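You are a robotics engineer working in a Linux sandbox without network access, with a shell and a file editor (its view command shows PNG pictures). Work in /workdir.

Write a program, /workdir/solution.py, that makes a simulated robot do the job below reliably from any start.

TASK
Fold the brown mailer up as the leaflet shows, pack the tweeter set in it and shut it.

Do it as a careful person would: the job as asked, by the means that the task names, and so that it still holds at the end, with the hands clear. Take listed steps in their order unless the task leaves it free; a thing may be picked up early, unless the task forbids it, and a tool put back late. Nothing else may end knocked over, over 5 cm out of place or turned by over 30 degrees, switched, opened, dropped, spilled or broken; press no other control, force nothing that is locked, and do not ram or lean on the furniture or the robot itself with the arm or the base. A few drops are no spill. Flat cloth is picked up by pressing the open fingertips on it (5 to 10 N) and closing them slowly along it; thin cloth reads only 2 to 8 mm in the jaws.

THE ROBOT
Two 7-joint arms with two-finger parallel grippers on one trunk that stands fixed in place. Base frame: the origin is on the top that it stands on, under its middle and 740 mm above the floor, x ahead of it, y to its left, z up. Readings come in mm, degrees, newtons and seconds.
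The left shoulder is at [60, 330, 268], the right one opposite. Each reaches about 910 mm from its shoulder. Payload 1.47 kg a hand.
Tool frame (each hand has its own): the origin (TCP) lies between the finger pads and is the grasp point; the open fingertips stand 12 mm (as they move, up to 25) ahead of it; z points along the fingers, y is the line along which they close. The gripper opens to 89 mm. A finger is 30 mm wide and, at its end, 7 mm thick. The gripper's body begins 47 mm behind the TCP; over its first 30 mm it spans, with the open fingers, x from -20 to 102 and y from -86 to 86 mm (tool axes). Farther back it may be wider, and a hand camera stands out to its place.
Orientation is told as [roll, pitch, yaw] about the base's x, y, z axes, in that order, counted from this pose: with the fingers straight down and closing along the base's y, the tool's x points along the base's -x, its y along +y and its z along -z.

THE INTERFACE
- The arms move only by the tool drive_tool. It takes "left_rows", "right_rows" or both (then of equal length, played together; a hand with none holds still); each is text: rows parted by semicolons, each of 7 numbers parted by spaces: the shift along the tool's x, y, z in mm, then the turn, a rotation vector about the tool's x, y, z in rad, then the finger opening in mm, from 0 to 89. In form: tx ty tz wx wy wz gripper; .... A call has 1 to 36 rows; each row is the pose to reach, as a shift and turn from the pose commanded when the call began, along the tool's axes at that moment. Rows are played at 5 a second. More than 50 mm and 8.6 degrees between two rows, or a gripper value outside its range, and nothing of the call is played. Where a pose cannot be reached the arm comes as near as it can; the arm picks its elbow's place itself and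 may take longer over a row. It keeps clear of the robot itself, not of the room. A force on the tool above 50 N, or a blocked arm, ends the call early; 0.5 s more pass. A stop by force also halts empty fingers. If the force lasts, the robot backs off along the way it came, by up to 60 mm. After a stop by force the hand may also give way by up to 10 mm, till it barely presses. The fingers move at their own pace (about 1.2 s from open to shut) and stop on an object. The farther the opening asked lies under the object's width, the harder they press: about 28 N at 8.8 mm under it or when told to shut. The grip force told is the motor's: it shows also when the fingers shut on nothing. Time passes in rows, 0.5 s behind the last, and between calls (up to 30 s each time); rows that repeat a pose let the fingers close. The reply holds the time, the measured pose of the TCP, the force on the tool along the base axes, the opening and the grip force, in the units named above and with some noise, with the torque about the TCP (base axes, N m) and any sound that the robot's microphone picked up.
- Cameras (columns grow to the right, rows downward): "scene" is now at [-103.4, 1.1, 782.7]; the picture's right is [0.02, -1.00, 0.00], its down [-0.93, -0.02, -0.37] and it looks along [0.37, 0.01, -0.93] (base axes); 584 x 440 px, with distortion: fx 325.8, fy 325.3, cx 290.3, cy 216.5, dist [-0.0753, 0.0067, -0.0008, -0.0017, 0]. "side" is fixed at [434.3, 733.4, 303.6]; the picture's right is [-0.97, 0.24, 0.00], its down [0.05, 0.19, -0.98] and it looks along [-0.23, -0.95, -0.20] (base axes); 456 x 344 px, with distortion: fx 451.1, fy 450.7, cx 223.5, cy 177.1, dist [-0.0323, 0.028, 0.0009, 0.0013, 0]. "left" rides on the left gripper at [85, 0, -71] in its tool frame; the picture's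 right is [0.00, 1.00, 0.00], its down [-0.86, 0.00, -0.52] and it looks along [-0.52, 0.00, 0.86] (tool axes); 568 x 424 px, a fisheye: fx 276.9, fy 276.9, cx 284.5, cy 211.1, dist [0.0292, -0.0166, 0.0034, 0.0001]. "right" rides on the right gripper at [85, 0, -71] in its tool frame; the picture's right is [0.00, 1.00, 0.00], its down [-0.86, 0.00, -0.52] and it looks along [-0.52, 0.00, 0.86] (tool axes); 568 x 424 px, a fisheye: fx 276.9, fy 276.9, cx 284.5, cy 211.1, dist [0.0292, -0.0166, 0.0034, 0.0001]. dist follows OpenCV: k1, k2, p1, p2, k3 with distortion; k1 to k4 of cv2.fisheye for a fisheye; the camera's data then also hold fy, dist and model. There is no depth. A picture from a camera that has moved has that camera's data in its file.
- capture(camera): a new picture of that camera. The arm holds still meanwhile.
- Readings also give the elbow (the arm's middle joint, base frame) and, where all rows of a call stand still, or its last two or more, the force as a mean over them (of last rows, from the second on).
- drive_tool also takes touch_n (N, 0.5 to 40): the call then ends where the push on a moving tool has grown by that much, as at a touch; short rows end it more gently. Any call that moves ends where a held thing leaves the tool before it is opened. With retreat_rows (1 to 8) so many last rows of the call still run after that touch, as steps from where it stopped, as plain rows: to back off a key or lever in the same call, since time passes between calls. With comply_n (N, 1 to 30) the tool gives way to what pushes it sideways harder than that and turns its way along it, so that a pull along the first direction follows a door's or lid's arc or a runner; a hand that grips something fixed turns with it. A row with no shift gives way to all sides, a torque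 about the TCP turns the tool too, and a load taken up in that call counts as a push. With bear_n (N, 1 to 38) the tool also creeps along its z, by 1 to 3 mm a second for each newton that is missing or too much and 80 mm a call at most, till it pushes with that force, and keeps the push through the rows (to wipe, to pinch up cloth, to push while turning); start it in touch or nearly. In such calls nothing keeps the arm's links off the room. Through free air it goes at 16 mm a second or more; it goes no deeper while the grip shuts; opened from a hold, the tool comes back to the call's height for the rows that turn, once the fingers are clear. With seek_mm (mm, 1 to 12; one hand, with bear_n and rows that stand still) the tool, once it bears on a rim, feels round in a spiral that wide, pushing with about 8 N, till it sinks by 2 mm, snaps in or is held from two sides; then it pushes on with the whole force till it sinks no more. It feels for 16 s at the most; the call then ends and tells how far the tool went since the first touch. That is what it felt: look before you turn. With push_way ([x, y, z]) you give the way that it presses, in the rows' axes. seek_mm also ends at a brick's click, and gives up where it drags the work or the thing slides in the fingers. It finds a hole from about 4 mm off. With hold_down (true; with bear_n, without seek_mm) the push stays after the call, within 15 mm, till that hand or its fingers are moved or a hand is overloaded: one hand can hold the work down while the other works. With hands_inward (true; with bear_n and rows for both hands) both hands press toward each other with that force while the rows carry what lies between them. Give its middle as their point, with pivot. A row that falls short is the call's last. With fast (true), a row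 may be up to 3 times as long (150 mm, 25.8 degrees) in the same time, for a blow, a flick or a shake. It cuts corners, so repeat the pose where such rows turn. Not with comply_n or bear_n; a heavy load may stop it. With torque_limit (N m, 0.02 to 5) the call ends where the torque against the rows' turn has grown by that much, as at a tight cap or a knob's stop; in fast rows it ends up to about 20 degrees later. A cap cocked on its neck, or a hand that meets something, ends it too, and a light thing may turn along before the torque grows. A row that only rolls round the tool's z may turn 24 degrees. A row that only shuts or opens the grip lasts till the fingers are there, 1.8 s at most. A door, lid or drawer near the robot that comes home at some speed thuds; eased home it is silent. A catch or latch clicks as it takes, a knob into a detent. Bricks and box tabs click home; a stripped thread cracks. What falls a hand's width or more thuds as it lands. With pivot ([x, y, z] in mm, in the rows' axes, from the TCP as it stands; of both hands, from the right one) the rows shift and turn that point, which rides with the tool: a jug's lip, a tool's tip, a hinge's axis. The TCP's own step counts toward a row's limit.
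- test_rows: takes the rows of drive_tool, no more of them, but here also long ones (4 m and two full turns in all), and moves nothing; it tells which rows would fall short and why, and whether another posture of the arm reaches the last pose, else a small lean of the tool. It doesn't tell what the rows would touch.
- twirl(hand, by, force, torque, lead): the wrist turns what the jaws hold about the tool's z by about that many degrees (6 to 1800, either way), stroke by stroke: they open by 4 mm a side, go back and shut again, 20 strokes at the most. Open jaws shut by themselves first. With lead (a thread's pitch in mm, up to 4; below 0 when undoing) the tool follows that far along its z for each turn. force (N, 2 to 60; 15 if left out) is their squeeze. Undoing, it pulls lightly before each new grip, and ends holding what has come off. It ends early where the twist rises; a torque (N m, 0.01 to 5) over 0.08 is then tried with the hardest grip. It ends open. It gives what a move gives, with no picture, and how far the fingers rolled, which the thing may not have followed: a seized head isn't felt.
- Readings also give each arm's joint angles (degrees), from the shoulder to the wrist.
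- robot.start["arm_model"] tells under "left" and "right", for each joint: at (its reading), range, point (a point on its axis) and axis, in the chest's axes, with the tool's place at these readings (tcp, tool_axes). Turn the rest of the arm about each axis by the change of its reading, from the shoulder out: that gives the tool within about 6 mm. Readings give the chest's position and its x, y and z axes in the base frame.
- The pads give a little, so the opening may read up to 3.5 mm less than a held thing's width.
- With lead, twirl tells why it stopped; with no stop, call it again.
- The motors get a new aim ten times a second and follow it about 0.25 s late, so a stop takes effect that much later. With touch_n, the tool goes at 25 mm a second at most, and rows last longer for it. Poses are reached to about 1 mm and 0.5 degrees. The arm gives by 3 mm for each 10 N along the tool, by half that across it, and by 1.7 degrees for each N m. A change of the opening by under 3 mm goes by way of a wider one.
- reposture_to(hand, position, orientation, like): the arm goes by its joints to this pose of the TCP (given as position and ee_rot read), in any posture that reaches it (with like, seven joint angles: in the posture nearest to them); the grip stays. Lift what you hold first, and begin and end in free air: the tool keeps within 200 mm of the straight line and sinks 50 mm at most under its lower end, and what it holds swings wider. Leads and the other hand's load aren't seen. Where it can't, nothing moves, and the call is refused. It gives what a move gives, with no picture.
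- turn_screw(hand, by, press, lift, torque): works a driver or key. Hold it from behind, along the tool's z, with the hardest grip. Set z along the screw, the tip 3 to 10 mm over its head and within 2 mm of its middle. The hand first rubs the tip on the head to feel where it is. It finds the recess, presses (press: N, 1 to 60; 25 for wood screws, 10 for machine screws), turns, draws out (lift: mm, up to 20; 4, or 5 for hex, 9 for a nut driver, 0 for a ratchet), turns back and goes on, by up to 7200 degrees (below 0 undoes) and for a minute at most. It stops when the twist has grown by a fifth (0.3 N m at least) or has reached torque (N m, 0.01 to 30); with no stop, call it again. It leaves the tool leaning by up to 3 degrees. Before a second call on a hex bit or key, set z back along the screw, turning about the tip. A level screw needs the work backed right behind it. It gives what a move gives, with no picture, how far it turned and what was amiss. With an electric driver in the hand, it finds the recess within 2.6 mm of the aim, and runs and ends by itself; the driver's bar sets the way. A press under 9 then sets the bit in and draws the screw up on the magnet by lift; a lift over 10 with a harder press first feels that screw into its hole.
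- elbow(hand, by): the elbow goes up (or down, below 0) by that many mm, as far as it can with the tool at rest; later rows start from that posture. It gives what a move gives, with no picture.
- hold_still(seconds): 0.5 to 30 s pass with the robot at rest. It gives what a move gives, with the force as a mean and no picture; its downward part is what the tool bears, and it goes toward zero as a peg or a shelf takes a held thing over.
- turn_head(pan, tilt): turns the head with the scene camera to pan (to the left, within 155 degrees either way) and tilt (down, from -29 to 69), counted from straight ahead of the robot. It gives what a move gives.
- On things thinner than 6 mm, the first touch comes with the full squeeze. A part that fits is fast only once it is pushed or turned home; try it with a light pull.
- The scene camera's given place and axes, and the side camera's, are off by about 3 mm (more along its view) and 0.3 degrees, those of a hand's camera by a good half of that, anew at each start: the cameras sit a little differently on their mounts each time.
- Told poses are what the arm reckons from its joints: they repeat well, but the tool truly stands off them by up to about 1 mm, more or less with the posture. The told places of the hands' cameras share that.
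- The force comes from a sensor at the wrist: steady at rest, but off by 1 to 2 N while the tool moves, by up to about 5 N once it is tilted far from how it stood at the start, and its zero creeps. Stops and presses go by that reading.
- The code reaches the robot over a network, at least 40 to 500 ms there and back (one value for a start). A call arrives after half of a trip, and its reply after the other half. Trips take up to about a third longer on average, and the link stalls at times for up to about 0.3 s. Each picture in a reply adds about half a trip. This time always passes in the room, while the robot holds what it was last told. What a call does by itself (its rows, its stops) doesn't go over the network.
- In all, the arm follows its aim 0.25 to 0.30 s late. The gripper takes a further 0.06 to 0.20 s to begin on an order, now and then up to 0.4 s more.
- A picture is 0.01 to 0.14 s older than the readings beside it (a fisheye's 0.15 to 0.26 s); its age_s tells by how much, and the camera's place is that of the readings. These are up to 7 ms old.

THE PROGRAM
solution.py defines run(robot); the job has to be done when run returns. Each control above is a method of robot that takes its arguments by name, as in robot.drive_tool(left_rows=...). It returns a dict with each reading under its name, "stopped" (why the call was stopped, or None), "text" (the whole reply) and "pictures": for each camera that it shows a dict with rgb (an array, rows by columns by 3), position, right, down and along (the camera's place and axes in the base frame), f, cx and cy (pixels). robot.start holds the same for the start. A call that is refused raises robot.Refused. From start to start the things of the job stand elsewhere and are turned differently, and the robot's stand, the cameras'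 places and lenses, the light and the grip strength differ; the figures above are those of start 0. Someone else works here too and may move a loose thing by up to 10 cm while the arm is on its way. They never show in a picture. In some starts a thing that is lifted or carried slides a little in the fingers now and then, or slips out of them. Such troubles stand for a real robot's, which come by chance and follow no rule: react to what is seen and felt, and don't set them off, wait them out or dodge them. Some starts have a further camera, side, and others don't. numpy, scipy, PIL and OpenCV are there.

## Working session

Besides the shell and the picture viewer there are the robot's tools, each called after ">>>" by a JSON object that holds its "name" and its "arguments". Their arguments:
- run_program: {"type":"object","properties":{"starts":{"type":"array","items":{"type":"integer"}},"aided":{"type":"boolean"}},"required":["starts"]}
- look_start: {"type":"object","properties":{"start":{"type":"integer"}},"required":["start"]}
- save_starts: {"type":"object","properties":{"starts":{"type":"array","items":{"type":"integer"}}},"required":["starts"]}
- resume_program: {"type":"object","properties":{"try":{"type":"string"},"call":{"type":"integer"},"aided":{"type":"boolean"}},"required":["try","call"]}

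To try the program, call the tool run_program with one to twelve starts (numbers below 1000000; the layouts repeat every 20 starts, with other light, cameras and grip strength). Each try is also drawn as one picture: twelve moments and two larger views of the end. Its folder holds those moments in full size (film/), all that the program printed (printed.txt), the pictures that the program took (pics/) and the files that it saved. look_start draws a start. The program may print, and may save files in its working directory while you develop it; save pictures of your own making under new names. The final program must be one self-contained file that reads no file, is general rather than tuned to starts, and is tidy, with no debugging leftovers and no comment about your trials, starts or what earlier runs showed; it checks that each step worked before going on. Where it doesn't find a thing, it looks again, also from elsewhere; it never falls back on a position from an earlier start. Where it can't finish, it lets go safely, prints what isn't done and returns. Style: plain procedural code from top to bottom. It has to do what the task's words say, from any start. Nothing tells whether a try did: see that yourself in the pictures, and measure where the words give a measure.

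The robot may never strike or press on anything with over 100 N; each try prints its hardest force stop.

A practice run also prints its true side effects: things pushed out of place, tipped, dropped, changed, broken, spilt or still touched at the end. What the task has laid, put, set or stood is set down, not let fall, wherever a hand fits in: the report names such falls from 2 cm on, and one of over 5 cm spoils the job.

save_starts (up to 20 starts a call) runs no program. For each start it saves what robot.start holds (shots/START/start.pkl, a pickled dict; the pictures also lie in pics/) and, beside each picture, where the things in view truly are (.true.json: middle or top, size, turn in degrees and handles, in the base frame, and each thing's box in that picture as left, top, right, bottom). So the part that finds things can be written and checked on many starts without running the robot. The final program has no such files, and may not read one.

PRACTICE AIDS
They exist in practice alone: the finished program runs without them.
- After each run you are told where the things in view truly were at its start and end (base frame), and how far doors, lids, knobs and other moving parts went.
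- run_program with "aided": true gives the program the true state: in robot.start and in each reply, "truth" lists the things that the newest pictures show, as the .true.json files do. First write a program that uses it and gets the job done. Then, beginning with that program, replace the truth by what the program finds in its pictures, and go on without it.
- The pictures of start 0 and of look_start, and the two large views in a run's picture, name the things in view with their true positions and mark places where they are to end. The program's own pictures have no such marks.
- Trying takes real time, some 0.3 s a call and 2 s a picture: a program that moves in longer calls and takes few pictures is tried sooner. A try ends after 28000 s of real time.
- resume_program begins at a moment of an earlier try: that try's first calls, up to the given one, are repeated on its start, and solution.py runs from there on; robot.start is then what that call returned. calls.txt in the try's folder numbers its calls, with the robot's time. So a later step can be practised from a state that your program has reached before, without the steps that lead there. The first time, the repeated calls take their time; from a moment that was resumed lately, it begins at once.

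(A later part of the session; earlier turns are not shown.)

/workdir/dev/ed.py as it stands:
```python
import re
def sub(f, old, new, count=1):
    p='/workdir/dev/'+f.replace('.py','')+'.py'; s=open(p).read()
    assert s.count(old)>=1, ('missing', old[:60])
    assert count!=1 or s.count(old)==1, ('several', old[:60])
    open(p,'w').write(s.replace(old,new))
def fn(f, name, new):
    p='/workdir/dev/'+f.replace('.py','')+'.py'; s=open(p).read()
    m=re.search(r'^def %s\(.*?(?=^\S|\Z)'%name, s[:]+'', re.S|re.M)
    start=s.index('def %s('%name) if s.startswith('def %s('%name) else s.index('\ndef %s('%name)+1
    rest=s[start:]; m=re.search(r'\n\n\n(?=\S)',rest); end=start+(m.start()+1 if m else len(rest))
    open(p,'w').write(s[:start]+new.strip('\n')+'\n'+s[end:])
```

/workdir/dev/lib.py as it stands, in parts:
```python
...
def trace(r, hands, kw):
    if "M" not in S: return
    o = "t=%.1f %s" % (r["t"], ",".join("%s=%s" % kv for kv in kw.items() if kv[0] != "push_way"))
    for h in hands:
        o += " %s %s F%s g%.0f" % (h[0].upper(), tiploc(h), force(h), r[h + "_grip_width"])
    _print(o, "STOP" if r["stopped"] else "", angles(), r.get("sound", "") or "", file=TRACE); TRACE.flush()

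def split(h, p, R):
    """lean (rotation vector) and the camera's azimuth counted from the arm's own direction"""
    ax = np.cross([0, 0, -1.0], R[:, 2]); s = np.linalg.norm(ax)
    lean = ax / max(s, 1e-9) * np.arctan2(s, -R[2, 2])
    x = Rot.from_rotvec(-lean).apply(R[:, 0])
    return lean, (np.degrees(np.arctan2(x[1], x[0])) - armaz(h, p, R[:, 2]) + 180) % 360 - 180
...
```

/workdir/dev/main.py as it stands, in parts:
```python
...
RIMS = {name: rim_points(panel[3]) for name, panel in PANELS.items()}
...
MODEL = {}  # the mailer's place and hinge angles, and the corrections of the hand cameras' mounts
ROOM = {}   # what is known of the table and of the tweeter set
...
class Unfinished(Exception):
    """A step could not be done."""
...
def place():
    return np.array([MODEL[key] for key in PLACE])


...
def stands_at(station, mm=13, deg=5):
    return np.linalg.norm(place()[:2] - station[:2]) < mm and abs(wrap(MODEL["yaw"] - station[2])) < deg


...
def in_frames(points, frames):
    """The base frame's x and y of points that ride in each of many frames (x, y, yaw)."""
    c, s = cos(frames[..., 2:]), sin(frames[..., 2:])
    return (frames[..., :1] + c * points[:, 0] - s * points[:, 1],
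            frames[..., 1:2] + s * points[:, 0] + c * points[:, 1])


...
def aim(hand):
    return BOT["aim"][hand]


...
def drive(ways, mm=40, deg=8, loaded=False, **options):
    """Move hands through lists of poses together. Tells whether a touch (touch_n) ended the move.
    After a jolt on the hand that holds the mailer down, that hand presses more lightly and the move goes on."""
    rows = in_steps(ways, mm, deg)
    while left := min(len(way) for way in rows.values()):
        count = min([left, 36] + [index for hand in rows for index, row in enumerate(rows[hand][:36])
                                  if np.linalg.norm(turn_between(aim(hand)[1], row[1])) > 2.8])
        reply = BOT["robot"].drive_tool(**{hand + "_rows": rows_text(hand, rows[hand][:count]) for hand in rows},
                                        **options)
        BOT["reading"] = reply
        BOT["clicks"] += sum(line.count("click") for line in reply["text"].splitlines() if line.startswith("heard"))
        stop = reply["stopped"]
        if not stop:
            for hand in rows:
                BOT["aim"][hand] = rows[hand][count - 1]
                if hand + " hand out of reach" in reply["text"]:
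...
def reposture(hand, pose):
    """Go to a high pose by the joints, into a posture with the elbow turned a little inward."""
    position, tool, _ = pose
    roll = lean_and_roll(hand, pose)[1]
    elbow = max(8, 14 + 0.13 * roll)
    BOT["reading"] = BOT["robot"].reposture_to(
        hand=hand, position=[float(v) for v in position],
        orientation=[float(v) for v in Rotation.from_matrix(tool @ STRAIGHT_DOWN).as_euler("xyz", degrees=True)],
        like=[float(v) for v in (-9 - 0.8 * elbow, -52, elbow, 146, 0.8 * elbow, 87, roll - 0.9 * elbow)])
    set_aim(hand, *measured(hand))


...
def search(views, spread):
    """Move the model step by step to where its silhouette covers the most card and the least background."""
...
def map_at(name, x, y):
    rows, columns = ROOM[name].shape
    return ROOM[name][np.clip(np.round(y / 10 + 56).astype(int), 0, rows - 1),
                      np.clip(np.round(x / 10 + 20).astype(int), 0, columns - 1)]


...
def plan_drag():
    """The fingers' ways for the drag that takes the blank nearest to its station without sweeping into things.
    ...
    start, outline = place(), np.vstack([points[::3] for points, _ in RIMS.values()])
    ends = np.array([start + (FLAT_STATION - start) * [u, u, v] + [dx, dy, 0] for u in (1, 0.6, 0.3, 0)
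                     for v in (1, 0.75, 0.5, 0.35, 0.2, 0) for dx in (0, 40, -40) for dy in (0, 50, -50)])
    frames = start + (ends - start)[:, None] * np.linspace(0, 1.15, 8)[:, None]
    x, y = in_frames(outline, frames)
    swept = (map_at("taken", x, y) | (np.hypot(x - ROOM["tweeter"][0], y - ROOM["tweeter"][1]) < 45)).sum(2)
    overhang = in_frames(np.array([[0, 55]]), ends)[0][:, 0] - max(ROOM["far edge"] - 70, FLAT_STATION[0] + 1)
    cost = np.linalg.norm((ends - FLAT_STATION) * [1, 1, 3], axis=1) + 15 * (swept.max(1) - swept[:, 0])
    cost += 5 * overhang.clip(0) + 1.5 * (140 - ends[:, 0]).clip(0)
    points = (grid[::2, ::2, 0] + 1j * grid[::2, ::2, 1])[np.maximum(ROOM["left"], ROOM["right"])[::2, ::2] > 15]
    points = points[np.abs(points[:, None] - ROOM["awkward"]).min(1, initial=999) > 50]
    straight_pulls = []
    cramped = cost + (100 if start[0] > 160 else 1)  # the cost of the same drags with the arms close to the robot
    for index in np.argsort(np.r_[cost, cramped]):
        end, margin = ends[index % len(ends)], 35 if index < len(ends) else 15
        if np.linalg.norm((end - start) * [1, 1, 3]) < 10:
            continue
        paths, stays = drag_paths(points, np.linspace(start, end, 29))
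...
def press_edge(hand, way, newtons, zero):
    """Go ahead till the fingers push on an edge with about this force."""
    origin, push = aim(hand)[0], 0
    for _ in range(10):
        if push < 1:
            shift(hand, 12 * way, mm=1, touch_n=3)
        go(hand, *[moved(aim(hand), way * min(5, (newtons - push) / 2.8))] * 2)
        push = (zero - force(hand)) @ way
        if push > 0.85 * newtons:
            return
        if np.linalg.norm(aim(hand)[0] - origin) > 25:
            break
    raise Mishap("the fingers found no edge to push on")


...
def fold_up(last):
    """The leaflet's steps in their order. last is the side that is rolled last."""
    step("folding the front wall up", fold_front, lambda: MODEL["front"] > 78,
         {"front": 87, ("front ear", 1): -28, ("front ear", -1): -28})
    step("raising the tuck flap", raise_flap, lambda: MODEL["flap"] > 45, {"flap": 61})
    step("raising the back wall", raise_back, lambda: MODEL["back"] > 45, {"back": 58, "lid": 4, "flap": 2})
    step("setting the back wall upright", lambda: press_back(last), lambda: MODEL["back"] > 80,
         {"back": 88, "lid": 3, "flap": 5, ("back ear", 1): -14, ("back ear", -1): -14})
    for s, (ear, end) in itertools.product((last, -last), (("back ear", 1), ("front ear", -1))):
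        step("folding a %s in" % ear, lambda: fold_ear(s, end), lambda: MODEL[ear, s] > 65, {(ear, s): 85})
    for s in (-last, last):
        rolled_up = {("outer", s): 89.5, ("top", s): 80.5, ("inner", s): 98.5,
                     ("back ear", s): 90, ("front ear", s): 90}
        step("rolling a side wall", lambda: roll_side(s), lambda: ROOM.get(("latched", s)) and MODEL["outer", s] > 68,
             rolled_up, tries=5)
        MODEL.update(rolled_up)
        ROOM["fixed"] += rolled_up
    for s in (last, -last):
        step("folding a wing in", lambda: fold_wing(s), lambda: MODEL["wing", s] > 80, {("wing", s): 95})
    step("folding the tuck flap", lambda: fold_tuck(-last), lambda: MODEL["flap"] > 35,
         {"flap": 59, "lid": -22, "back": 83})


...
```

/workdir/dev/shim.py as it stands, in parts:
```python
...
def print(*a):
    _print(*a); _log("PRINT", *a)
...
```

```bash
cd /workdir; python3 - <<'E'
import glob,re
for r in sorted(glob.glob('/workdir/runs/06[2-8]_*/trace.txt')):
    L=open(r).read().split('\n'); o=[]; cur=[]; k=0
    for l in L:
        if 'press_edge<lift_side' in l:
            m=re.search(r'([LR])\[(.*?)\] F\[(.*?)\]',l); p=[float(x) for x in m.group(2).split()]; f=[float(x) for x in m.group(3).split()]
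            cur.append('%s%.0f/%.0f'%(m.group(1) if not cur else '',abs(p[0]),abs(f[0]))+('T' if 'TOUCH' in l else '')+l.split('|')[1].replace(' ',','))
        elif cur:
            if k%2==0: o.append(' '.join(cur))
            cur=[]; k+=1
    if o: print(r.split('/')[3][4:],' | '.join(o)[:200])
E
awk '$1>=380 && $1<=470' runs/069_start209/calls.txt | awk '{printf "%s %.1f %s; ", $1,$2-p,$4; p=$2}' | sed 's/drive_tool/d/g; s/reposture_to/R/g' | cut -c1-100; sed -n '/^def force/,/^$/p;/^def side_at/,/^$/p;/^def shift/,/^$/p' dev/main.py
```

```text
start10 R228/0T 224/0 224/0T 224/11 | L222/1T 222/11
start15 L224/0T 224/9
start19 R222/0T 221/9 221/11 | L229/1T 225/0 223/0T 223/11
start10 R223/0T 223/11 | L223/1T 223/9 223/12
start15 L226/0T 223/3 223/10,M=226,-47,-89 | R231/1T 227/1 224/1T 224/12
start16 L229/0T 226/0 224/0T 223/5 223/10 | R229/0T 226/0 224/0T 222/4 222/12
start3 R224/1T 223/10 223/12 | L223/1T 223/10
start100 R223/0T 223/10,M=269,47,-90 | L228/1T 224/0 222/1T,M=270,-50,-90 222/12
start101 R225/1T 225/10 | L225/1T 224/10 224/11
start102 R225/1T 224/11 | L225/1T 224/11
start104 R224/1T 224/11 | L231/1T 227/1 223/2T 222/11,M=270,-51,-90
start106 R225/1T 225/10 | L223/1T 223/9 223/11
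start108 R222/0T 222/11 | L224/0T 224/9
start109 R228/0T 224/0 223/1T 223/10,M=268,50,-90 | L230/1T 226/1 223/2T 223/12
start111 R225/2T 224/11 | L222/0T 222/11
start113 R225/0T 224/8 224/12 | L226/0T 223/0,M=269,-49,-90 223/0T 223/10
start114 R228/0T 224/0 222/0T 222/10 | L222/0T 222/10
start117 R224/0T 224/10 | L223/1T 223/11
start118 R231/0T 227/0 226/0T 225/10 | L223/1T 223/11
start125 R223/0T 223/10,M=269,47,-91 | L229/0T 225/1 222/0T 222/11
start127 R224/1T 224/9,M=269,48,-90 | L223/1T 222/11,M=272,-52,-90
start132 R231/0T 227/0 224/1T 223/10 | L224/0T 224/10 223/11
start134 R227/0T 225/6 225/11,M=269,49,-90 | L224/0T 224/10
start135 L224/1T 224/10 224/11 | R224/0T 224/11
start136 L230/1T 226/0 224/1T 224/12,M=227,-50,-89 | R227/0T 224/4 224/8,M=227,49,-90 224/11,M=227,49,-91
start137 R223/1T 222/11 | L229/0T 225/0 223/1T 223/11
start139 R224/1T 224/10 223/12 | L231/0T 228/0 224/0T 223/8 223/10,lo=0
380 826.4 R; 381 1.4 d; 382 0.2 capture; 383 5.1 R; 384 2.3 d; 385 2.9 d; 386 2.0 d; 387 3.7 d; 388 
def side_at(point, tool, way):
    """The pose that puts the lower edge of the shut fingers' narrow side, the one facing way, on a point."""
    return at(point, tool, 0, (15 * np.sign(tool[:2, 0] @ way), 0, 0))

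def force(hand):
    return local_way(BOT["reading"][hand + "_wrist_force"])

def shift(hand, way, **options):
    return go(hand, moved(aim(hand), way), **options)
```

```bash
cd /workdir; cp dev/main.py /tmp/main_old.py; python3 - <<'E'
import sys; sys.path.insert(0,'/workdir/dev')
from ed import *
sub('p3','''    cost += 5 * overhang.clip(0) + 1.5 * (140 - ends[:, 0]).clip(0)
''','''    bulky = cv2.morphologyEx(ROOM["taken"].astype(np.uint8), cv2.MORPH_OPEN, np.ones((5, 5)))
    ROOM["gap"] = 10 * cv2.distanceTransform(1 - bulky, cv2.DIST_L2, 3).clip(0, 99) - 10
    drift = 0.25 * np.linalg.norm((frames - start) * [1, 1, 3], axis=2)  # how far the blank may stray from the plan
    risk = (drift - map_at("gap", x, y).min(2).clip(0)).max(1)
    cost += 5 * overhang.clip(0) + 1.5 * (140 - ends[:, 0]).clip(0) + 3 * risk.clip(0)
''')
E
cat dev/p[0-9].py > dev/main.py
cat > dev/simdrag.py <<'E'
import sys,pickle,glob,copy,numpy as np,cv2,importlib.util
def load(p,n):
    s=importlib.util.spec_from_file_location(n,p); m=importlib.util.module_from_spec(s); s.loader.exec_module(m); return m
mods={'old':load('/workdir/dev/final_b.py','o'),'new':load('/workdir/dev/main.py','n')}
files=sys.argv[2:]; N=int(sys.argv[1])
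for f in files:
    d=pickle.load(open(f,'rb')); line=f.split('/')[1]+' %s'%np.round([d['MODEL'][k] for k in('x','y','yaw')])
    for name,m in mods.items():
        E=[]; dp=m.drag_paths
        def w(p,fr): E.append(fr[-1]); return dp(p,fr)
        m.drag_paths=w; res=[]
        for seed in range(N):
            rng=np.random.default_rng(seed)
            m.ROOM.clear(); m.ROOM.update(copy.deepcopy(d['ROOM'])); m.MODEL.update(d['MODEL']); m.ROOM['awkward']=[]
            bulky=cv2.morphologyEx(m.ROOM['taken'].astype(np.uint8),cv2.MORPH_OPEN,np.ones((5,5)))
            m.ROOM['depth']=10*cv2.distanceTransform(bulky,cv2.DIST_L2,3)
            out=np.vstack([p for p,_ in m.RIMS.values()]); n=0; deep=0
            while not m.stands_at(m.FLAT_STATION) and n<16:
                try: r=m.plan_drag()
                except m.Unfinished: n=99; break
                a=m.place(); n+=1
                if len(r)==2:
                    b=E[-1]; size=np.linalg.norm((b-a)*[1,1,3]); way=r['right'][-1]-r['right'][0]
                    k=rng.uniform(0,.4)*min(1,abs(b[2]-a[2])/30)
                    b=b+[k*way.real,k*way.imag,rng.normal(0,.1)*(b[2]-a[2])]
                else:
                    p=list(r.values())[0]; way=(p[-1]-p[0])*.8; b=a+[way.real,way.imag,rng.normal(0,8)]
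                if seed and rng.random()<.25: b=a+(b-a)*rng.uniform(.4,.8)
                x,y=m.in_frames(out,np.linspace(a,b,12)); deep=max(deep,m.map_at('depth',x,y).max())
                m.MODEL.update(zip(m.PLACE,b))
            res.append((n,int(deep)))
        m.drag_paths=dp
        line+=' | %s n=%s deep=%s'%(name,[r[0] for r in res],[r[1] for r in res])
    print(line,flush=True)
E
ls runs/06[678]_*/state_02.pkl | wc -l
(OMP_NUM_THREADS=1 timeout 400 python3 dev/simdrag.py 8 runs/073_start315/plan_0028.pkl runs/073_start316/plan_0028.pkl runs/073_start315/plan_0039.pkl runs/066_start15/state_02.pkl runs/066_start16/state_02.pkl > /tmp/a.txt &
OMP_NUM_THREADS=1 timeout 400 python3 dev/simdrag.py 2 runs/06[78]_*/state_02.pkl > /tmp/b.txt; wait); cat /tmp/a.txt /tmp/b.txt
```

```text
24
073_start315 [ 36. 167. -91.] | old n=[3, 4, 5, 4, 5, 5, 4, 4] deep=[19, 13, 47, 27, 38, 19, 19, 47] | new n=[3, 4, 6, 4, 5, 5, 4, 5] deep=[0, 0, 0, 0, 0, 0, 0, 0]
073_start316 [ 83. 172. -88.] | old n=[4, 4, 4, 5, 4, 4, 4, 4] deep=[19, 0, 0, 28, 28, 19, 19, 0] | new n=[5, 6, 5, 5, 5, 5, 5, 5] deep=[0, 0, 0, 0, 0, 0, 0, 0]
073_start315 [ 136.  -45. -104.] | old n=[4, 4, 3, 3, 4, 4, 3, 3] deep=[9, 9, 0, 0, 9, 13, 0, 9] | new n=[4, 4, 3, 3, 4, 4, 3, 3] deep=[0, 0, 0, 0, 9, 9, 0, 9]
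066_start15 [ 34. 168. -91.] | old n=[4, 4, 6, 4, 5, 6, 5, 5] deep=[9, 19, 57, 9, 57, 28, 9, 42] | new n=[3, 4, 5, 4, 5, 5, 4, 5] deep=[0, 0, 0, 0, 0, 0, 9, 0]
066_start16 [ 87. 171. -88.] | old n=[4, 4, 4, 4, 4, 4, 4, 4] deep=[19, 0, 0, 0, 28, 19, 19, 9] | new n=[5, 6, 5, 5, 5, 5, 5, 5] deep=[0, 0, 0, 0, 0, 0, 0, 0]
067_start100 [ 230. -166.  115.] | old n=[4, 4] deep=[19, 13] | new n=[3, 4] deep=[0, 0]
067_start101 [ 198. -104.  103.] | old n=[4, 4] deep=[0, 0] | new n=[4, 4] deep=[0, 0]
067_start102 [ 191. -152.  104.] | old n=[4, 4] deep=[0, 0] | new n=[4, 4] deep=[0, 0]
067_start104 [ 279. -170.   80.] | old n=[2, 2] deep=[0, 0] | new n=[2, 2] deep=[0, 0]
067_start106 [ 219. -185.   79.] | old n=[3, 3] deep=[0, 0] | new n=[3, 3] deep=[0, 0]
067_start108 [182. -99.  62.] | old n=[2, 2] deep=[0, 0] | new n=[2, 2] deep=[0, 0]
067_start109 [ 215. -129.  109.] | old n=[3, 3] deep=[9, 0] | new n=[3, 3] deep=[0, 0]
067_start111 [ 213. -102.   54.] | old n=[2, 2] deep=[0, 0] | new n=[2, 2] deep=[0, 0]
067_start113 [ 180. -137.   76.] | old n=[3, 4] deep=[0, 0] | new n=[3, 4] deep=[0, 0]
067_start114 [254. -83.  59.] | old n=[2, 2] deep=[0, 0] | new n=[2, 2] deep=[0, 0]
067_start117 [241. -22.  84.] | old n=[2, 3] deep=[0, 0] | new n=[2, 3] deep=[0, 0]
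067_start118 [240. -97. 127.] | old n=[3, 3] deep=[0, 0] | new n=[3, 3] deep=[0, 0]
068_start125 [ 242. -244.   72.] | old n=[3, 3] deep=[0, 0] | new n=[3, 3] deep=[0, 0]
068_start127 [ 244. -150.   79.] | old n=[2, 2] deep=[0, 0] | new n=[2, 2] deep=[0, 0]
068_start132 [ 186. -151.   68.] | old n=[2, 2] deep=[0, 0] | new n=[2, 2] deep=[0, 0]
068_start134 [260. -86.  60.] | old n=[2, 2] deep=[0, 0] | new n=[2, 2] deep=[0, 0]
068_start135 [ 33. 172. -91.] | old n=[3, 4] deep=[9, 9] | new n=[3, 4] deep=[0, 0]
068_start136 [ 87. 170. -88.] | old n=[4, 4] deep=[19, 0] | new n=[5, 5] deep=[0, 0]
068_start137 [238. -22.  84.] | old n=[2, 3] deep=[0, 0] | new n=[2, 3] deep=[0, 0]
068_start139 [150. -87. 100.] | old n=[4, 4] deep=[0, 0] | new n=[4, 4] deep=[0, 0]
```

```bash
cd /workdir; cat > dev/x22.py <<'E'

def fold_wing(s): raise Unfinished("stop here")
E
dev/mk dev/x22.py
```

```text
(no output)
```

>>> {"name": "run_program", "arguments": {"starts": [316,209]}}

```text
start 316: the program ran to its end; ended at 1231 s after 577 calls; force stops 1, the hardest at 50 N; side effects: none; picture: runs/074_start316/film.png
truly, at the start (base frame, mm): brown mailer middle [87.0, 169.0, 2.0], turned -88.0 degrees; tweeter set middle [215.0, -81.0, 19.0], turned -6.0 degrees; brown mailer inside top [91.0, 169.0, 3.0], turned -88.0 degrees; leaflet middle [468.0, 142.0, 133.0], turned -94.0 degrees; brown mailer tuck flap middle [329.0, 178.0, 2.0], turned to -0.0 degrees (shut 90.0, open 0.0); brown mailer right lid wing middle [257.0, 69.0, 2.0], turned to 0.0 degrees (shut 90.0, open 0.0); tape dispenser middle [440.0, 680.0, 36.0], turned -75.0 degrees; brown mailer left lid wing middle [248.0, 281.0, 2.0], turned to 0.0 degrees (shut 90.0, open 0.0);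 detail spray trigger middle [781.0, -230.0, 240.0], turned to -0.0 degrees (shut 0.0, open 20.0); duct tape middle [440.0, -270.0, 24.0], turned -90.0 degrees; detail spray middle [750.0, -230.0, 172.0], turned 180.0 degrees; brown mailer lid middle [251.0, 175.0, 2.0], turned to -0.0 degrees (shut 90.0, open 0.0); brown mailer left back ear middle [164.0, 292.0, 2.0], turned to 0.0 degrees (shut 90.0, open 0.0); brown mailer right back ear middle [173.0, 52.0, 2.0], turned to 0.0 degrees (shut 90.0, open 0.0); brown mailer left inner wall middle [80.0, 353.0, 2.0], turned to 0.0 degrees (shut 90.0, open 0.0)
truly, at the end (base frame, mm): brown mailer middle [228.0, 45.0, 2.0], turned -90.0 degrees; tweeter set middle [240.0, -344.0, 19.0], turned 0.0 degrees; brown mailer inside top [232.0, 45.0, 3.0], turned -90.0 degrees; brown mailer left lid wing middle [289.0, 151.0, 111.0], turned to 0.4 degrees (shut 90.0, open 0.0); brown mailer tuck flap middle [291.0, 45.0, 187.0], turned to 1.0 degrees (shut 90.0, open 0.0); brown mailer left wall top middle [229.0, 140.0, 55.0], turned to 80.5 degrees (shut 90.0, open 0.0); brown mailer right lid wing middle [288.0, -62.0, 111.0], turned to -0.1 degrees (shut 90.0, open 0.0); leaflet middle [468.0, 142.0, 133.0], turned -94.0 degrees; duct tape middle [445.0, -279.0, 24.0], turned -85.0 degrees; brown mailer left back ear middle [262.0, 140.0, 28.0], turned to 89.5 degrees (shut 90.0, open 0.0); brown mailer lid middle [289.0, 45.0, 109.0], turned to 0.9 degrees (shut 90.0, open 0.0); brown mailer left outer wall middle [229.0, 144.0, 28.0], turned to 89.5 degrees (shut 90.0, open 0.0); brown mailer left inner wall middle [229.0, 136.0, 30.0], turned to 98.7 degrees (shut 90.0, open 0.0); brown mailer left front ear middle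 [197.0, 140.0, 27.0], turned to 89.5 degrees (shut 90.0, open 0.0); brown mailer right wall top middle [227.0, -50.0, 55.0], turned to 80.7 degrees (shut 90.0, open 0.0); brown mailer right back ear middle [260.0, -50.0, 28.0], turned to 89.5 degrees (shut 90.0, open 0.0)
truly, parts that move: brown mailer tuck flap turns from 90 (shut) to 0 (open) degrees: -0 at the start, -28.1 to 116.7 on the way, 1 at the end; brown mailer right lid wing turns from 90 (shut) to 0 (open) degrees: 0 at the start, -9.9 to 1 on the way, -0.1 at the end; brown mailer left lid wing turns from 90 (shut) to 0 (open) degrees: 0 at the start, 0 to 0.9 on the way, 0.4 at the end; detail spray trigger turns from 0 (shut) to 20 (open) degrees: -0 at the start, -0 to -0 on the way, -0 at the end; brown mailer lid turns from 90 (shut) to 0 (open) degrees: -0 at the start, -0.3 to 8.6 on the way, 0.9 at the end; brown mailer left back ear turns from 90 (shut) to 0 (open) degrees: 0 at the start, -47 to 152.1 on the way, 89.5 at the end; brown mailer right back ear turns from 90 (shut) to 0 (open) degrees: 0 at the start, -47 to 151.6 on the way, 89.5 at the end; brown mailer left inner wall turns from 90 (shut) to 0 (open) degrees: 0 at the start, -1.6 to 110.2 on the way, 98.7 at the end
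Not done: stop here, and what follows it.

start 209: the program ran to its end; ended at 1162 s after 547 calls; force stops 1, the hardest at 50 N; side effects: none; picture: runs/074_start209/film.png
truly, at the start (base frame, mm): brown mailer middle [218.0, -128.0, 2.0], turned 109.0 degrees; tweeter set middle [257.0, 106.0, 19.0], turned 138.0 degrees; brown mailer inside top [214.0, -130.0, 3.0], turned 109.0 degrees; brown mailer right front ear middle [256.0, 11.0, 2.0], turned to -0.0 degrees (shut 90.0, open 0.0); brown mailer front wall middle [296.0, -101.0, 2.0], turned to 0.0 degrees (shut 90.0, open 0.0); brown mailer right outer wall middle [177.0, -10.0, 2.0], turned to -0.0 degrees (shut 90.0, open 0.0); brown mailer right wall top middle [167.0, 18.0, 2.0], turned to 0.0 degrees (shut 90.0, open 0.0); brown mailer left front ear middle [334.0, -215.0, 2.0], turned to -0.0 degrees (shut 90.0, open 0.0); brown mailer left inner wall middle [278.0, -303.0, 2.0], turned to 0.0 degrees (shut 90.0, open 0.0); brown mailer right inner wall middle [158.0, 46.0, 2.0], turned to 0.0 degrees (shut 90.0, open 0.0); brown mailer left wall top middle [268.0, -275.0, 2.0], turned to 0.0 degrees (shut 90.0, open 0.0); brown mailer left outer wall middle [259.0, -247.0, 2.0], turned to -0.0 degrees (shut 90.0, open 0.0); brown mailer left back ear middle [180.0, -268.0, 2.0], turned to 0.0 degrees (shut 90.0, open 0.0); brown mailer right back ear middle [102.0, -42.0, 2.0], turned to 0.0 degrees (shut 90.0, open 0.0); brown mailer back wall middle [139.0, -156.0, 2.0], turned to -0.0 degrees (shut 90.0, open 0.0)
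truly, at the end (base frame, mm): brown mailer middle [269.0, -48.0, 2.0], turned -90.0 degrees; tweeter set middle [241.0, 346.0, 19.0], turned 180.0 degrees; brown mailer inside top [273.0, -48.0, 3.0], turned -90.0 degrees; brown mailer right lid wing middle [328.0, -155.0, 111.0], turned to -0.5 degrees (shut 90.0, open 0.0); brown mailer tuck flap middle [329.0, -48.0, 187.0], turned to 0.4 degrees (shut 90.0, open 0.0); brown mailer right wall top middle [269.0, -144.0, 55.0], turned to 80.2 degrees (shut 90.0, open 0.0); brown mailer left lid wing middle [328.0, 58.0, 111.0], turned to 0.7 degrees (shut 90.0, open 0.0); brown mailer right outer wall middle [269.0, -147.0, 28.0], turned to 89.5 degrees (shut 90.0, open 0.0); brown mailer right back ear middle [302.0, -144.0, 28.0], turned to 89.5 degrees (shut 90.0, open 0.0); brown mailer right inner wall middle [269.0, -140.0, 30.0], turned to 98.9 degrees (shut 90.0, open 0.0); brown mailer lid middle [328.0, -48.0, 109.0], turned to 1.0 degrees (shut 90.0, open 0.0); brown mailer right front ear middle [237.0, -143.0, 27.0], turned to 89.5 degrees (shut 90.0, open 0.0); brown mailer left wall top middle [269.0, 47.0, 55.0], turned to 79.9 degrees (shut 90.0, open 0.0); brown mailer left outer wall middle [269.0, 50.0, 28.0], turned to 89.5 degrees (shut 90.0, open 0.0); brown mailer back wall middle [327.0, -48.0, 28.0], turned to 88.2 degrees (shut 90.0, open 0.0); brown mailer left back ear middle [302.0, 47.0, 28.0], turned to 89.5 degrees (shut 90.0, open 0.0)
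truly, parts that move: brown mailer right front ear turns from 90 (shut) to 0 (open) degrees: -0 at the start, -51 to 147.5 on the way, 89.5 at the end; brown mailer front wall turns from 90 (shut) to 0 (open) degrees: 0 at the start, 0 to 152.4 on the way, 89.8 at the end; brown mailer right outer wall turns from 90 (shut) to 0 (open) degrees: -0 at the start, -0 to 90.5 on the way, 89.5 at the end; brown mailer right wall top turns from 90 (shut) to 0 (open) degrees: 0 at the start, 0 to 98.1 on the way, 80.2 at the end; brown mailer left front ear turns from 90 (shut) to 0 (open) degrees: -0 at the start, -51 to 148.9 on the way, 89.5 at the end; brown mailer left inner wall turns from 90 (shut) to 0 (open) degrees: 0 at the start, -0.5 to 110.1 on the way, 99.2 at the end; brown mailer right inner wall turns from 90 (shut) to 0 (open) degrees: 0 at the start, -0.7 to 110.1 on the way, 98.9 at the end; brown mailer left wall top turns from 90 (shut) to 0 (open) degrees: 0 at the start, -0.6 to 98.2 on the way, 79.9 at the end
Not done: stop here, and what follows it.
```

```bash
cd /workdir; cp dev/final_b.py solution.py; for r in 074_start316 074_start209; do echo "== $r"; grep " drag " runs/$r/log.txt | cut -c1-150; grep "its limit" runs/$r/trace.txt | cut -c1-260; grep "touch_table<lift_side\|press_edge<lift_side" runs/$r/trace.txt | cut -c1-120; done; sed -n '/^def in_steps/,/^$/p' dev/main.py
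```

```text
== 074_start316
#28 49 drag l[240.+240.j 199.+237.j] r[140.+60.j 179.+32.j] to [ 80.8 126.6 -70.6] 0.2s
#46 86 drag l[240.+240.j 102.+110.j] r[140.+40.j 230.-75.j] to [ 79.5  -3.3 -35.6] 0.1s
#66 124 drag l[180.+140.j 177.  -2.j] r[120. -80.j 251.-218.j] to [ 168.  -145.    -7.7] 0.0s
#84 157 drag l[200.+120.j 160.  -1.j] r[140.-100.j 240.-215.j] to [ 174.5 -166.5    0. ] 0.0s
#102 193 drag l[160. +0.j 176.+27.j] r[220.-220.j 236.-193.j] to [ 198.6 -160.9    0. ] 0.0s
#119 228 drag l[180.-20.j 186. -9.j] r[240.-240.j 249.-228.j] to [ 203.5 -151.5    0. ] 0.0s
#74 142.8 slide_blank<set_out L[-8.9 128.9 6.9] F[-1. -0.1 2.2] g0 q[-25 -11 82 156 41 47 84] R[87.1 -51.1 6.6] F[1.7 -1. 2.4] g0 q[-16 -21 72 162 50 53 74] STOP stopped in row 18 (left hand): the force on the tool passed its limit at 50 N (the readings are |
#446 972.4 touch_table<lift_side L[-231.3 0.3 0.6] F[-0. -0.6 -0.1] g0 TOUCH |
#447 973.3 touch_table<lift_side L[-231.4 0.3 0.6] F[0.1 -0.9 -0.5] g0 |
#448 974.9 press_edge<lift_side L[-229.2 -0.4 0.8] F[-0. -0.8 -0.9] g0 TOUCH |
#449 975.9 press_edge<lift_side L[-225. -0.4 0.7] F[0.1 -0.5 -0.9] g0 |
#450 977.6 press_edge<lift_side L[-223.4 -0.1 0.8] F[-0.4 -0.9 -0.8] g0 TOUCH |
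#451 978.6 press_edge<lift_side L[-223.2 -0.8 0.7] F[-9.9 0.9 1.9] g0 |
#457 986.7 press_edge<lift_side L[-229.3 -0.2 0.7] F[-0.1 -0.5 -0.9] g0 TOUCH |
#458 987.8 press_edge<lift_side L[-227.9 0.5 1.7] F[-0. -0.5 -0.9] g0 |
#459 990.1 press_edge<lift_side L[-222.7 -0.1 1.2] F[-0.6 -0.4 -0.7] g0 TOUCH |
#460 991.1 press_edge<lift_side L[-222.7 -0.1 0.9] F[-2.6 -1.2 -0.7] g0 |
#461 992.2 press_edge<lift_side L[-222.7 -0.1 0.9] F[-2.7 -1.1 -0.7] g0 |
#462 993.3 press_edge<lift_side L[-222.7 -0.1 0.9] F[-2.6 -1. -0.7] g0 |
#463 994.3 press_edge<lift_side L[-222.6 -0.3 0.6] F[-5.6 0. -0.1] g0 |
#537 1157.2 touch_table<lift_side R[232.3 -0.1 0.7] F[-0.4 -0.4 -0.7] g0 TOUCH |
#538 1158.0 touch_table<lift_side R[232.3 -0.1 0.7] F[-0.1 -0.4 -0.6] g0 |
#539 1159.8 press_edge<lift_side R[228.1 -0.6 0.6] F[-0.3 -0. -0.8] g0 TOUCH |
#540 1160.9 press_edge<lift_side R[224.1 -0.4 0.5] F[-0.2 -0. -0.4] g0 |
#541 1162.3 press_edge<lift_side R[223.6 0. 0.6] F[0.3 0.2 -0.9] g0 TOUCH |
#542 1163.4 press_edge<lift_side R[223.5 -0.2 0.6] F[10.7 2.5 2.3] g0 |
#548 1172.6 press_edge<lift_side R[222.9 -0.5 1.4] F[0.4 0.2 -0.8] g0 TOUCH |
#549 1173.7 press_edge<lift_side R[222.8 -0.5 1.3] F[3. 0.3 -0.6] g0 |
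== 074_start209
#28 49 drag l[200.-60.j 311.-45.j] r[320.-200.j 160.-158.j] to [215.8 -79.3  54.4] 0.2s
#47 82 drag l[160. +0.j 315.-87.j] r[300.-120.j 195.-231.j] to [ 208.  -145.    51.8] 0.1s
#64 118 drag l[240.-80.j 317.-73.j] r[320.-240.j 187.-198.j] to [ 208.  -145.    14.1] 0.1s
#81 153 drag l[180.-20.j 182.-25.j] r[340.-180.j 325.-200.j] to [ 208. -145.    0.] 0.0s
#37 67.9 slide_blank<set_out L[71.2 -10.4 6.7] F[0.7 -0.7 2.5] g0 q[13 27 47 131 0 42 121] R[-91.5 -44.8 7.6] F[0.4 0.1 0.8] g0 q[-20 2 43 152 10 47 77] STOP stopped in row 13 (right hand): the force on the tool passed its limit at 50 N (the readings ar |
#418 903.5 touch_table<lift_side R[231.4 0.2 0.6] F[-0.4 -0.8 0.8] g0 TOUCH |
#419 904.3 touch_table<lift_side R[231.3 0.3 0.6] F[-0.6 -0.5 0.7] g0 |
#420 906.6 press_edge<lift_side R[225.1 -0.5 0.9] F[-0.3 -0. 0. ] g0 TOUCH |
#421 907.6 press_edge<lift_side R[223.3 -0.5 0.8] F[6. 1.5 0.6] g0 |
#422 908.7 press_edge<lift_side R[223.2 -0.5 0.8] F[8.4 0.2 2.2] g0 |
#423 909.8 press_edge<lift_side R[223.1 -0.5 0.8] F[11.3 1.2 2.7] g0 |
#429 919.2 press_edge<lift_side R[222.4 0.4 1.3] F[0.6 0. -0.2] g0 TOUCH |
#430 920.3 press_edge<lift_side R[222.4 0.4 1.4] F[2.8 0.5 0.3] g0 |
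#431 921.4 press_edge<lift_side R[222.4 0.4 1.4] F[2.9 0.7 0.2] g0 |
#509 1090.2 touch_table<lift_side L[-232.1 0.7 0.8] F[-0.4 -0.8 0.4] g0 TOUCH |
#510 1091.0 touch_table<lift_side L[-232.1 0.8 0.8] F[-0.2 -0.7 0.2] g0 |
#511 1093.9 press_edge<lift_side L[-223.9 0.7 0.9] F[-1. -0.4 -0.2] g0 TOUCH |
#512 1095.0 press_edge<lift_side L[-223.8 0.6 1. ] F[-10.8 0.9 2.2] g0 |
#518 1104.1 press_edge<lift_side L[-223.5 0.4 1.1] F[-0.8 -0.2 0.3] g0 TOUCH |
#519 1105.4 press_edge<lift_side L[-223.5 0.4 1.1] F[-3.4 0. 0.4] g0 |
def in_steps(ways, mm, deg):
    """Cut the hands' ways into rows that run together and keep within the step sizes."""
    now = {hand: aim(hand) for hand in ways}
    rows = {hand: [] for hand in ways}
    for poses in zip(*ways.values()):
        goal = {hand: tuple(old if new is None else new for old, new in zip(now[hand], pose))
                for hand, pose in zip(ways, poses)}
        count = max(max(np.linalg.norm(goal[hand][0] - now[hand][0]) / mm,
                        np.degrees(np.linalg.norm(turn_between(now[hand][1], goal[hand][1]))) / deg)
                    for hand in ways)
        count = max(1, int(np.ceil(count - 1e-6)))
        for hand in ways:
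            (p, tool, g), (q, end, h) = now[hand], goal[hand]
            rows[hand] += [(p + (q - p) * u, blend(tool, end, u), g + (h - g) * u)
                           for u in np.arange(1, count + 1) / count]
        now = goal
    return rows
```

```bash
cd /workdir; python3 - <<'E'
import sys; sys.path.insert(0,'/workdir/dev')
from ed import *
sub('p4','if np.linalg.norm(aim(hand)[0] - origin) > 25:','if np.linalg.norm(aim(hand)[0] - origin) > 30:')
sub('p9','rolled_up, tries=5)','rolled_up, tries=7)')
E
dev/mk; cp dev/main.py solution.py; cp dev/main.py dev/final_c.py; python3 -m py_compile solution.py; diff dev/final_b.py solution.py; awk 'length>120' solution.py | wc -l
```

```text
923c923,927
<     cost += 5 * overhang.clip(0) + 1.5 * (140 - ends[:, 0]).clip(0)
---
>     bulky = cv2.morphologyEx(ROOM["taken"].astype(np.uint8), cv2.MORPH_OPEN, np.ones((5, 5)))
>     ROOM["gap"] = 10 * cv2.distanceTransform(1 - bulky, cv2.DIST_L2, 3).clip(0, 99) - 10
>     drift = 0.25 * np.linalg.norm((frames - start) * [1, 1, 3], axis=2)  # how far the blank may stray from the plan
>     risk = (drift - map_at("gap", x, y).min(2).clip(0)).max(1)
>     cost += 5 * overhang.clip(0) + 1.5 * (140 - ends[:, 0]).clip(0) + 3 * risk.clip(0)
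1127c1131
<         if np.linalg.norm(aim(hand)[0] - origin) > 25:
---
>         if np.linalg.norm(aim(hand)[0] - origin) > 30:
1530c1534
<              rolled_up, tries=5)
---
>              rolled_up, tries=7)
0
```

>>> {"name": "run_program", "arguments": {"starts": [415,416,401,402,403,404,406,408,410,413,419,435]}}

```text
start 415: the program ran to its end; ended at 1718 s after 812 calls; force stops 5, the hardest at 50 N; side effects: none; picture: runs/075_start415/film.png
truly, at the start (base frame, mm): brown mailer middle [35.0, 170.0, 2.0], turned -91.0 degrees; tweeter set middle [220.0, -44.0, 19.0], turned -104.0 degrees; brown mailer inside top [39.0, 170.0, 3.0], turned -91.0 degrees; leaflet middle [458.0, 247.0, 133.0], turned -80.0 degrees; tape dispenser middle [440.0, 680.0, 36.0], turned -75.0 degrees; brown mailer tuck flap middle [277.0, 166.0, 2.0], turned to -0.0 degrees (shut 90.0, open 0.0); brown mailer right lid wing middle [199.0, 61.0, 2.0], turned to 0.0 degrees (shut 90.0, open 0.0); brown mailer lid middle [199.0, 167.0, 2.0], turned to -0.0 degrees (shut 90.0, open 0.0); brown mailer left lid wing middle [202.0, 274.0, 2.0], turned to 0.0 degrees (shut 90.0, open 0.0); duct tape middle [440.0, -270.0, 24.0], turned -90.0 degrees; brown mailer right back ear middle [114.0, 49.0, 2.0], turned to 0.0 degrees (shut 90.0, open 0.0); detail spray middle [750.0, -230.0, 172.0], turned -180.0 degrees; brown mailer back wall middle [118.0, 169.0, 2.0], turned to -0.0 degrees (shut 90.0, open 0.0); brown mailer left back ear middle [119.0, 289.0, 2.0], turned to 0.0 degrees (shut 90.0, open 0.0); detail spray trigger middle [781.0, -230.0, 240.0], turned to -0.0 degrees (shut 0.0, open 20.0)
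truly, at the end (base frame, mm): brown mailer middle [232.0, -69.0, 2.0], turned -116.0 degrees; tweeter set middle [232.0, -65.0, 22.0], turned -115.0 degrees; brown mailer inside top [235.0, -70.0, 3.0], turned -116.0 degrees; leaflet middle [458.0, 247.0, 133.0], turned -80.0 degrees; brown mailer right wall top middle [190.0, -154.0, 55.0], turned to 80.5 degrees (shut 90.0, open 0.0); brown mailer right back ear middle [220.0, -168.0, 28.0], turned to 89.5 degrees (shut 90.0, open 0.0); duct tape middle [454.0, -271.0, 24.0], turned -98.0 degrees; brown mailer right lid wing middle [198.0, -147.0, 33.0], turned to 94.3 degrees (shut 90.0, open 0.0); brown mailer right outer wall middle [189.0, -157.0, 28.0], turned to 89.5 degrees (shut 90.0, open 0.0); brown mailer right inner wall middle [192.0, -151.0, 30.0], turned to 98.6 degrees (shut 90.0, open 0.0); brown mailer back wall middle [284.0, -94.0, 28.0], turned to 87.4 degrees (shut 90.0, open 0.0); brown mailer lid middle [235.0, -70.0, 53.0], turned to 94.5 degrees (shut 90.0, open 0.0); brown mailer left wall top middle [273.0, 17.0, 55.0], turned to 80.6 degrees (shut 90.0, open 0.0); brown mailer left front ear middle [245.0, 31.0, 27.0], turned to 89.5 degrees (shut 90.0, open 0.0); brown mailer left outer wall middle [275.0, 20.0, 28.0], turned to 89.5 degrees (shut 90.0, open 0.0); brown mailer tuck flap middle [185.0, -46.0, 28.0], turned to 84.6 degrees (shut 90.0, open 0.0)
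truly, parts that move: brown mailer tuck flap turns from 90 (shut) to 0 (open) degrees: -0 at the start, -27.7 to 114.5 on the way, 84.6 at the end; brown mailer right lid wing turns from 90 (shut) to 0 (open) degrees: 0 at the start, -8.5 to 161.2 on the way, 94.3 at the end; brown mailer lid turns from 90 (shut) to 0 (open) degrees: -0 at the start, -51.1 to 94.5 on the way, 94.5 at the end; brown mailer left lid wing turns from 90 (shut) to 0 (open) degrees: 0 at the start, 0 to 155.8 on the way, 91 at the end; brown mailer right back ear turns from 90 (shut) to 0 (open) degrees: 0 at the start, -38.3 to 150.9 on the way, 89.5 at the end; brown mailer back wall turns from 90 (shut) to 0 (open) degrees: -0 at the start, -0.1 to 150.7 on the way, 87.4 at the end; brown mailer left back ear turns from 90 (shut) to 0 (open) degrees: 0 at the start, -38.3 to 149.4 on the way, 89.5 at the end; detail spray trigger turns from 0 (shut) to 20 (open) degrees: -0 at the start, -0 to -0 on the way, -0 at the end
The tweeter set is packed and the mailer is shut.

start 416: the program ran to its end; ended at 1059 s after 465 calls; force stops 1, the hardest at 50 N; side effects: none; picture: runs/075_start416/film.png
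truly, at the start (base frame, mm): brown mailer middle [87.0, 169.0, 2.0], turned -88.0 degrees; tweeter set middle [215.0, -81.0, 19.0], turned -6.0 degrees; brown mailer inside top [91.0, 169.0, 3.0], turned -88.0 degrees; leaflet middle [468.0, 142.0, 133.0], turned -94.0 degrees; tape dispenser middle [440.0, 680.0, 36.0], turned -75.0 degrees; brown mailer tuck flap middle [329.0, 178.0, 2.0], turned to -0.0 degrees (shut 90.0, open 0.0); brown mailer right lid wing middle [257.0, 69.0, 2.0], turned to 0.0 degrees (shut 90.0, open 0.0); duct tape middle [440.0, -270.0, 24.0], turned -90.0 degrees; detail spray middle [750.0, -230.0, 172.0], turned 180.0 degrees; detail spray trigger middle [781.0, -230.0, 240.0], turned to -0.0 degrees (shut 0.0, open 20.0); brown mailer lid middle [251.0, 175.0, 2.0], turned to -0.0 degrees (shut 90.0, open 0.0); brown mailer right back ear middle [173.0, 52.0, 2.0], turned to 0.0 degrees (shut 90.0, open 0.0); brown mailer left lid wing middle [248.0, 281.0, 2.0], turned to 0.0 degrees (shut 90.0, open 0.0)
truly, at the end (base frame, mm): brown mailer middle [276.0, 47.0, 2.0], turned -100.0 degrees; tweeter set middle [242.0, -344.0, 19.0], turned 0.0 degrees; brown mailer inside top [280.0, 46.0, 3.0], turned -100.0 degrees; brown mailer left lid wing middle [337.0, 144.0, 79.0], turned to -10.6 degrees (shut 90.0, open 0.0); brown mailer left inner wall middle [307.0, 228.0, 2.0], turned to -0.0 degrees (shut 90.0, open 0.0); brown mailer left front ear middle [229.0, 174.0, 26.0], turned to -21.7 degrees (shut 90.0, open 0.0); duct tape middle [441.0, -285.0, 24.0], turned -81.0 degrees; brown mailer left wall top middle [302.0, 199.0, 2.0], turned to -0.0 degrees (shut 90.0, open 0.0); leaflet middle [469.0, 142.0, 133.0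], turned -94.0 degrees; brown mailer left back ear middle [366.0, 153.0, 22.0], turned to 1.3 degrees (shut 90.0, open 0.0); brown mailer right lid wing middle [301.0, -65.0, 79.0], turned to -10.6 degrees (shut 90.0, open 0.0); brown mailer tuck flap middle [252.0, 51.0, 100.0], turned to 48.7 degrees (shut 90.0, open 0.0); brown mailer left outer wall middle [297.0, 170.0, 2.0], turned to 0.0 degrees (shut 90.0, open 0.0); brown mailer right inner wall middle [245.0, -135.0, 2.0], turned to 0.2 degrees (shut 90.0, open 0.0); brown mailer lid middle [318.0, 40.0, 75.0], turned to 92.3 degrees (shut 90.0, open 0.0); brown mailer right back ear middle [326.0, -83.0, 22.0], turned to 0.1 degrees (shut 90.0, open 0.0)
truly, parts that move: brown mailer tuck flap turns from 90 (shut) to 0 (open) degrees: -0 at the start, -25.8 to 116.5 on the way, 48.7 at the end; brown mailer right lid wing turns from 90 (shut) to 0 (open) degrees: 0 at the start, -25.3 to 0.6 on the way, -10.6 at the end; detail spray trigger turns from 0 (shut) to 20 (open) degrees: -0 at the start, -0 to -0 on the way, -0 at the end; brown mailer lid turns from 90 (shut) to 0 (open) degrees: -0 at the start, -0.1 to 145.8 on the way, 92.3 at the end; brown mailer right back ear turns from 90 (shut) to 0 (open) degrees: 0 at the start, 0 to 0.2 on the way, 0.1 at the end; brown mailer left lid wing turns from 90 (shut) to 0 (open) degrees: 0 at the start, -25.3 to 0.3 on the way, -10.6 at the end; brown mailer right inner wall turns from 90 (shut) to 0 (open) degrees: 0 at the start, 0 to 0.4 on the way, 0.2 at the end; brown mailer right wall top turns from 90 (shut) to 0 (open) degrees: 0 at the start, -0.3 to 0.3 on the way, -0.2 at the end
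moving the tweeter set aside: the fingers came down on the tweeter set; trying again
folding a back ear in: the hold on the mailer failed; trying again
folding a back ear in: the left hand met something on its way in; trying again
folding a back ear in: the left hand met something on its way in; trying again
Not done: folding a back ear in, and what follows it.

start 401: the program ran to its end; ended at 1663 s after 697 calls; force stops 0; side effects: none; picture: runs/075_start401/film.png
truly, at the start (base frame, mm): brown mailer middle [199.0, -104.0, 2.0], turned 103.0 degrees; tweeter set middle [203.0, 166.0, 19.0], turned -177.0 degrees; brown mailer inside top [196.0, -105.0, 3.0], turned 103.0 degrees; brown mailer right front ear middle [252.0, 31.0, 2.0], turned to -0.0 degrees (shut 90.0, open 0.0); brown mailer left front ear middle [306.0, -202.0, 2.0], turned to -0.0 degrees (shut 90.0, open 0.0); brown mailer front wall middle [280.0, -85.0, 2.0], turned to 0.0 degrees (shut 90.0, open 0.0); brown mailer left inner wall middle [241.0, -283.0, 2.0], turned to 0.0 degrees (shut 90.0, open 0.0); brown mailer left wall top middle [234.0, -255.0, 2.0], turned to 0.0 degrees (shut 90.0, open 0.0); brown mailer right outer wall middle [171.0, 18.0, 2.0], turned to -0.0 degrees (shut 90.0, open 0.0); brown mailer right wall top middle [165.0, 47.0, 2.0], turned to 0.0 degrees (shut 90.0, open 0.0); brown mailer right inner wall middle [158.0, 76.0, 2.0], turned to 0.0 degrees (shut 90.0, open 0.0); brown mailer left outer wall middle [228.0, -226.0, 2.0], turned to -0.0 degrees (shut 90.0, open 0.0); brown mailer right back ear middle [93.0, -6.0, 2.0], turned to 0.0 degrees (shut 90.0, open 0.0); brown mailer back wall middle [118.0, -123.0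, 2.0], turned to -0.0 degrees (shut 90.0, open 0.0); brown mailer left back ear middle [147.0, -239.0, 2.0], turned to 0.0 degrees (shut 90.0, open 0.0)
truly, at the end (base frame, mm): brown mailer middle [273.0, -50.0, 2.0], turned -91.0 degrees; tweeter set middle [270.0, -48.0, 22.0], turned -91.0 degrees; brown mailer inside top [277.0, -50.0, 3.0], turned -91.0 degrees; brown mailer right wall top middle [271.0, -145.0, 55.0], turned to 80.9 degrees (shut 90.0, open 0.0); brown mailer right outer wall middle [271.0, -149.0, 28.0], turned to 89.5 degrees (shut 90.0, open 0.0); brown mailer right back ear middle [304.0, -146.0, 27.0], turned to 89.5 degrees (shut 90.0, open 0.0); brown mailer right lid wing middle [274.0, -135.0, 34.0], turned to 95.9 degrees (shut 90.0, open 0.0); brown mailer right inner wall middle [271.0, -142.0, 30.0], turned to 98.3 degrees (shut 90.0, open 0.0); brown mailer right front ear middle [239.0, -145.0, 27.0], turned to 89.5 degrees (shut 90.0, open 0.0); brown mailer lid middle [276.0, -50.0, 53.0], turned to 93.6 degrees (shut 90.0, open 0.0); brown mailer left wall top middle [274.0, 45.0, 55.0], turned to 79.8 degrees (shut 90.0, open 0.0); brown mailer back wall middle [330.0, -51.0, 28.0], turned to 88.4 degrees (shut 90.0, open 0.0); brown mailer left outer wall middle [274.0, 48.0, 28.0], turned to 89.6 degrees (shut 90.0, open 0.0); brown mailer left back ear middle [307.0, 44.0, 27.0], turned to 89.5 degrees (shut 90.0, open 0.0); brown mailer left inner wall middle [274.0, 41.0, 30.0], turned to 99.3 degrees (shut 90.0, open 0.0); brown mailer left lid wing middle [276.0, 35.0, 34.0], turned to 96.0 degrees (shut 90.0, open 0.0)
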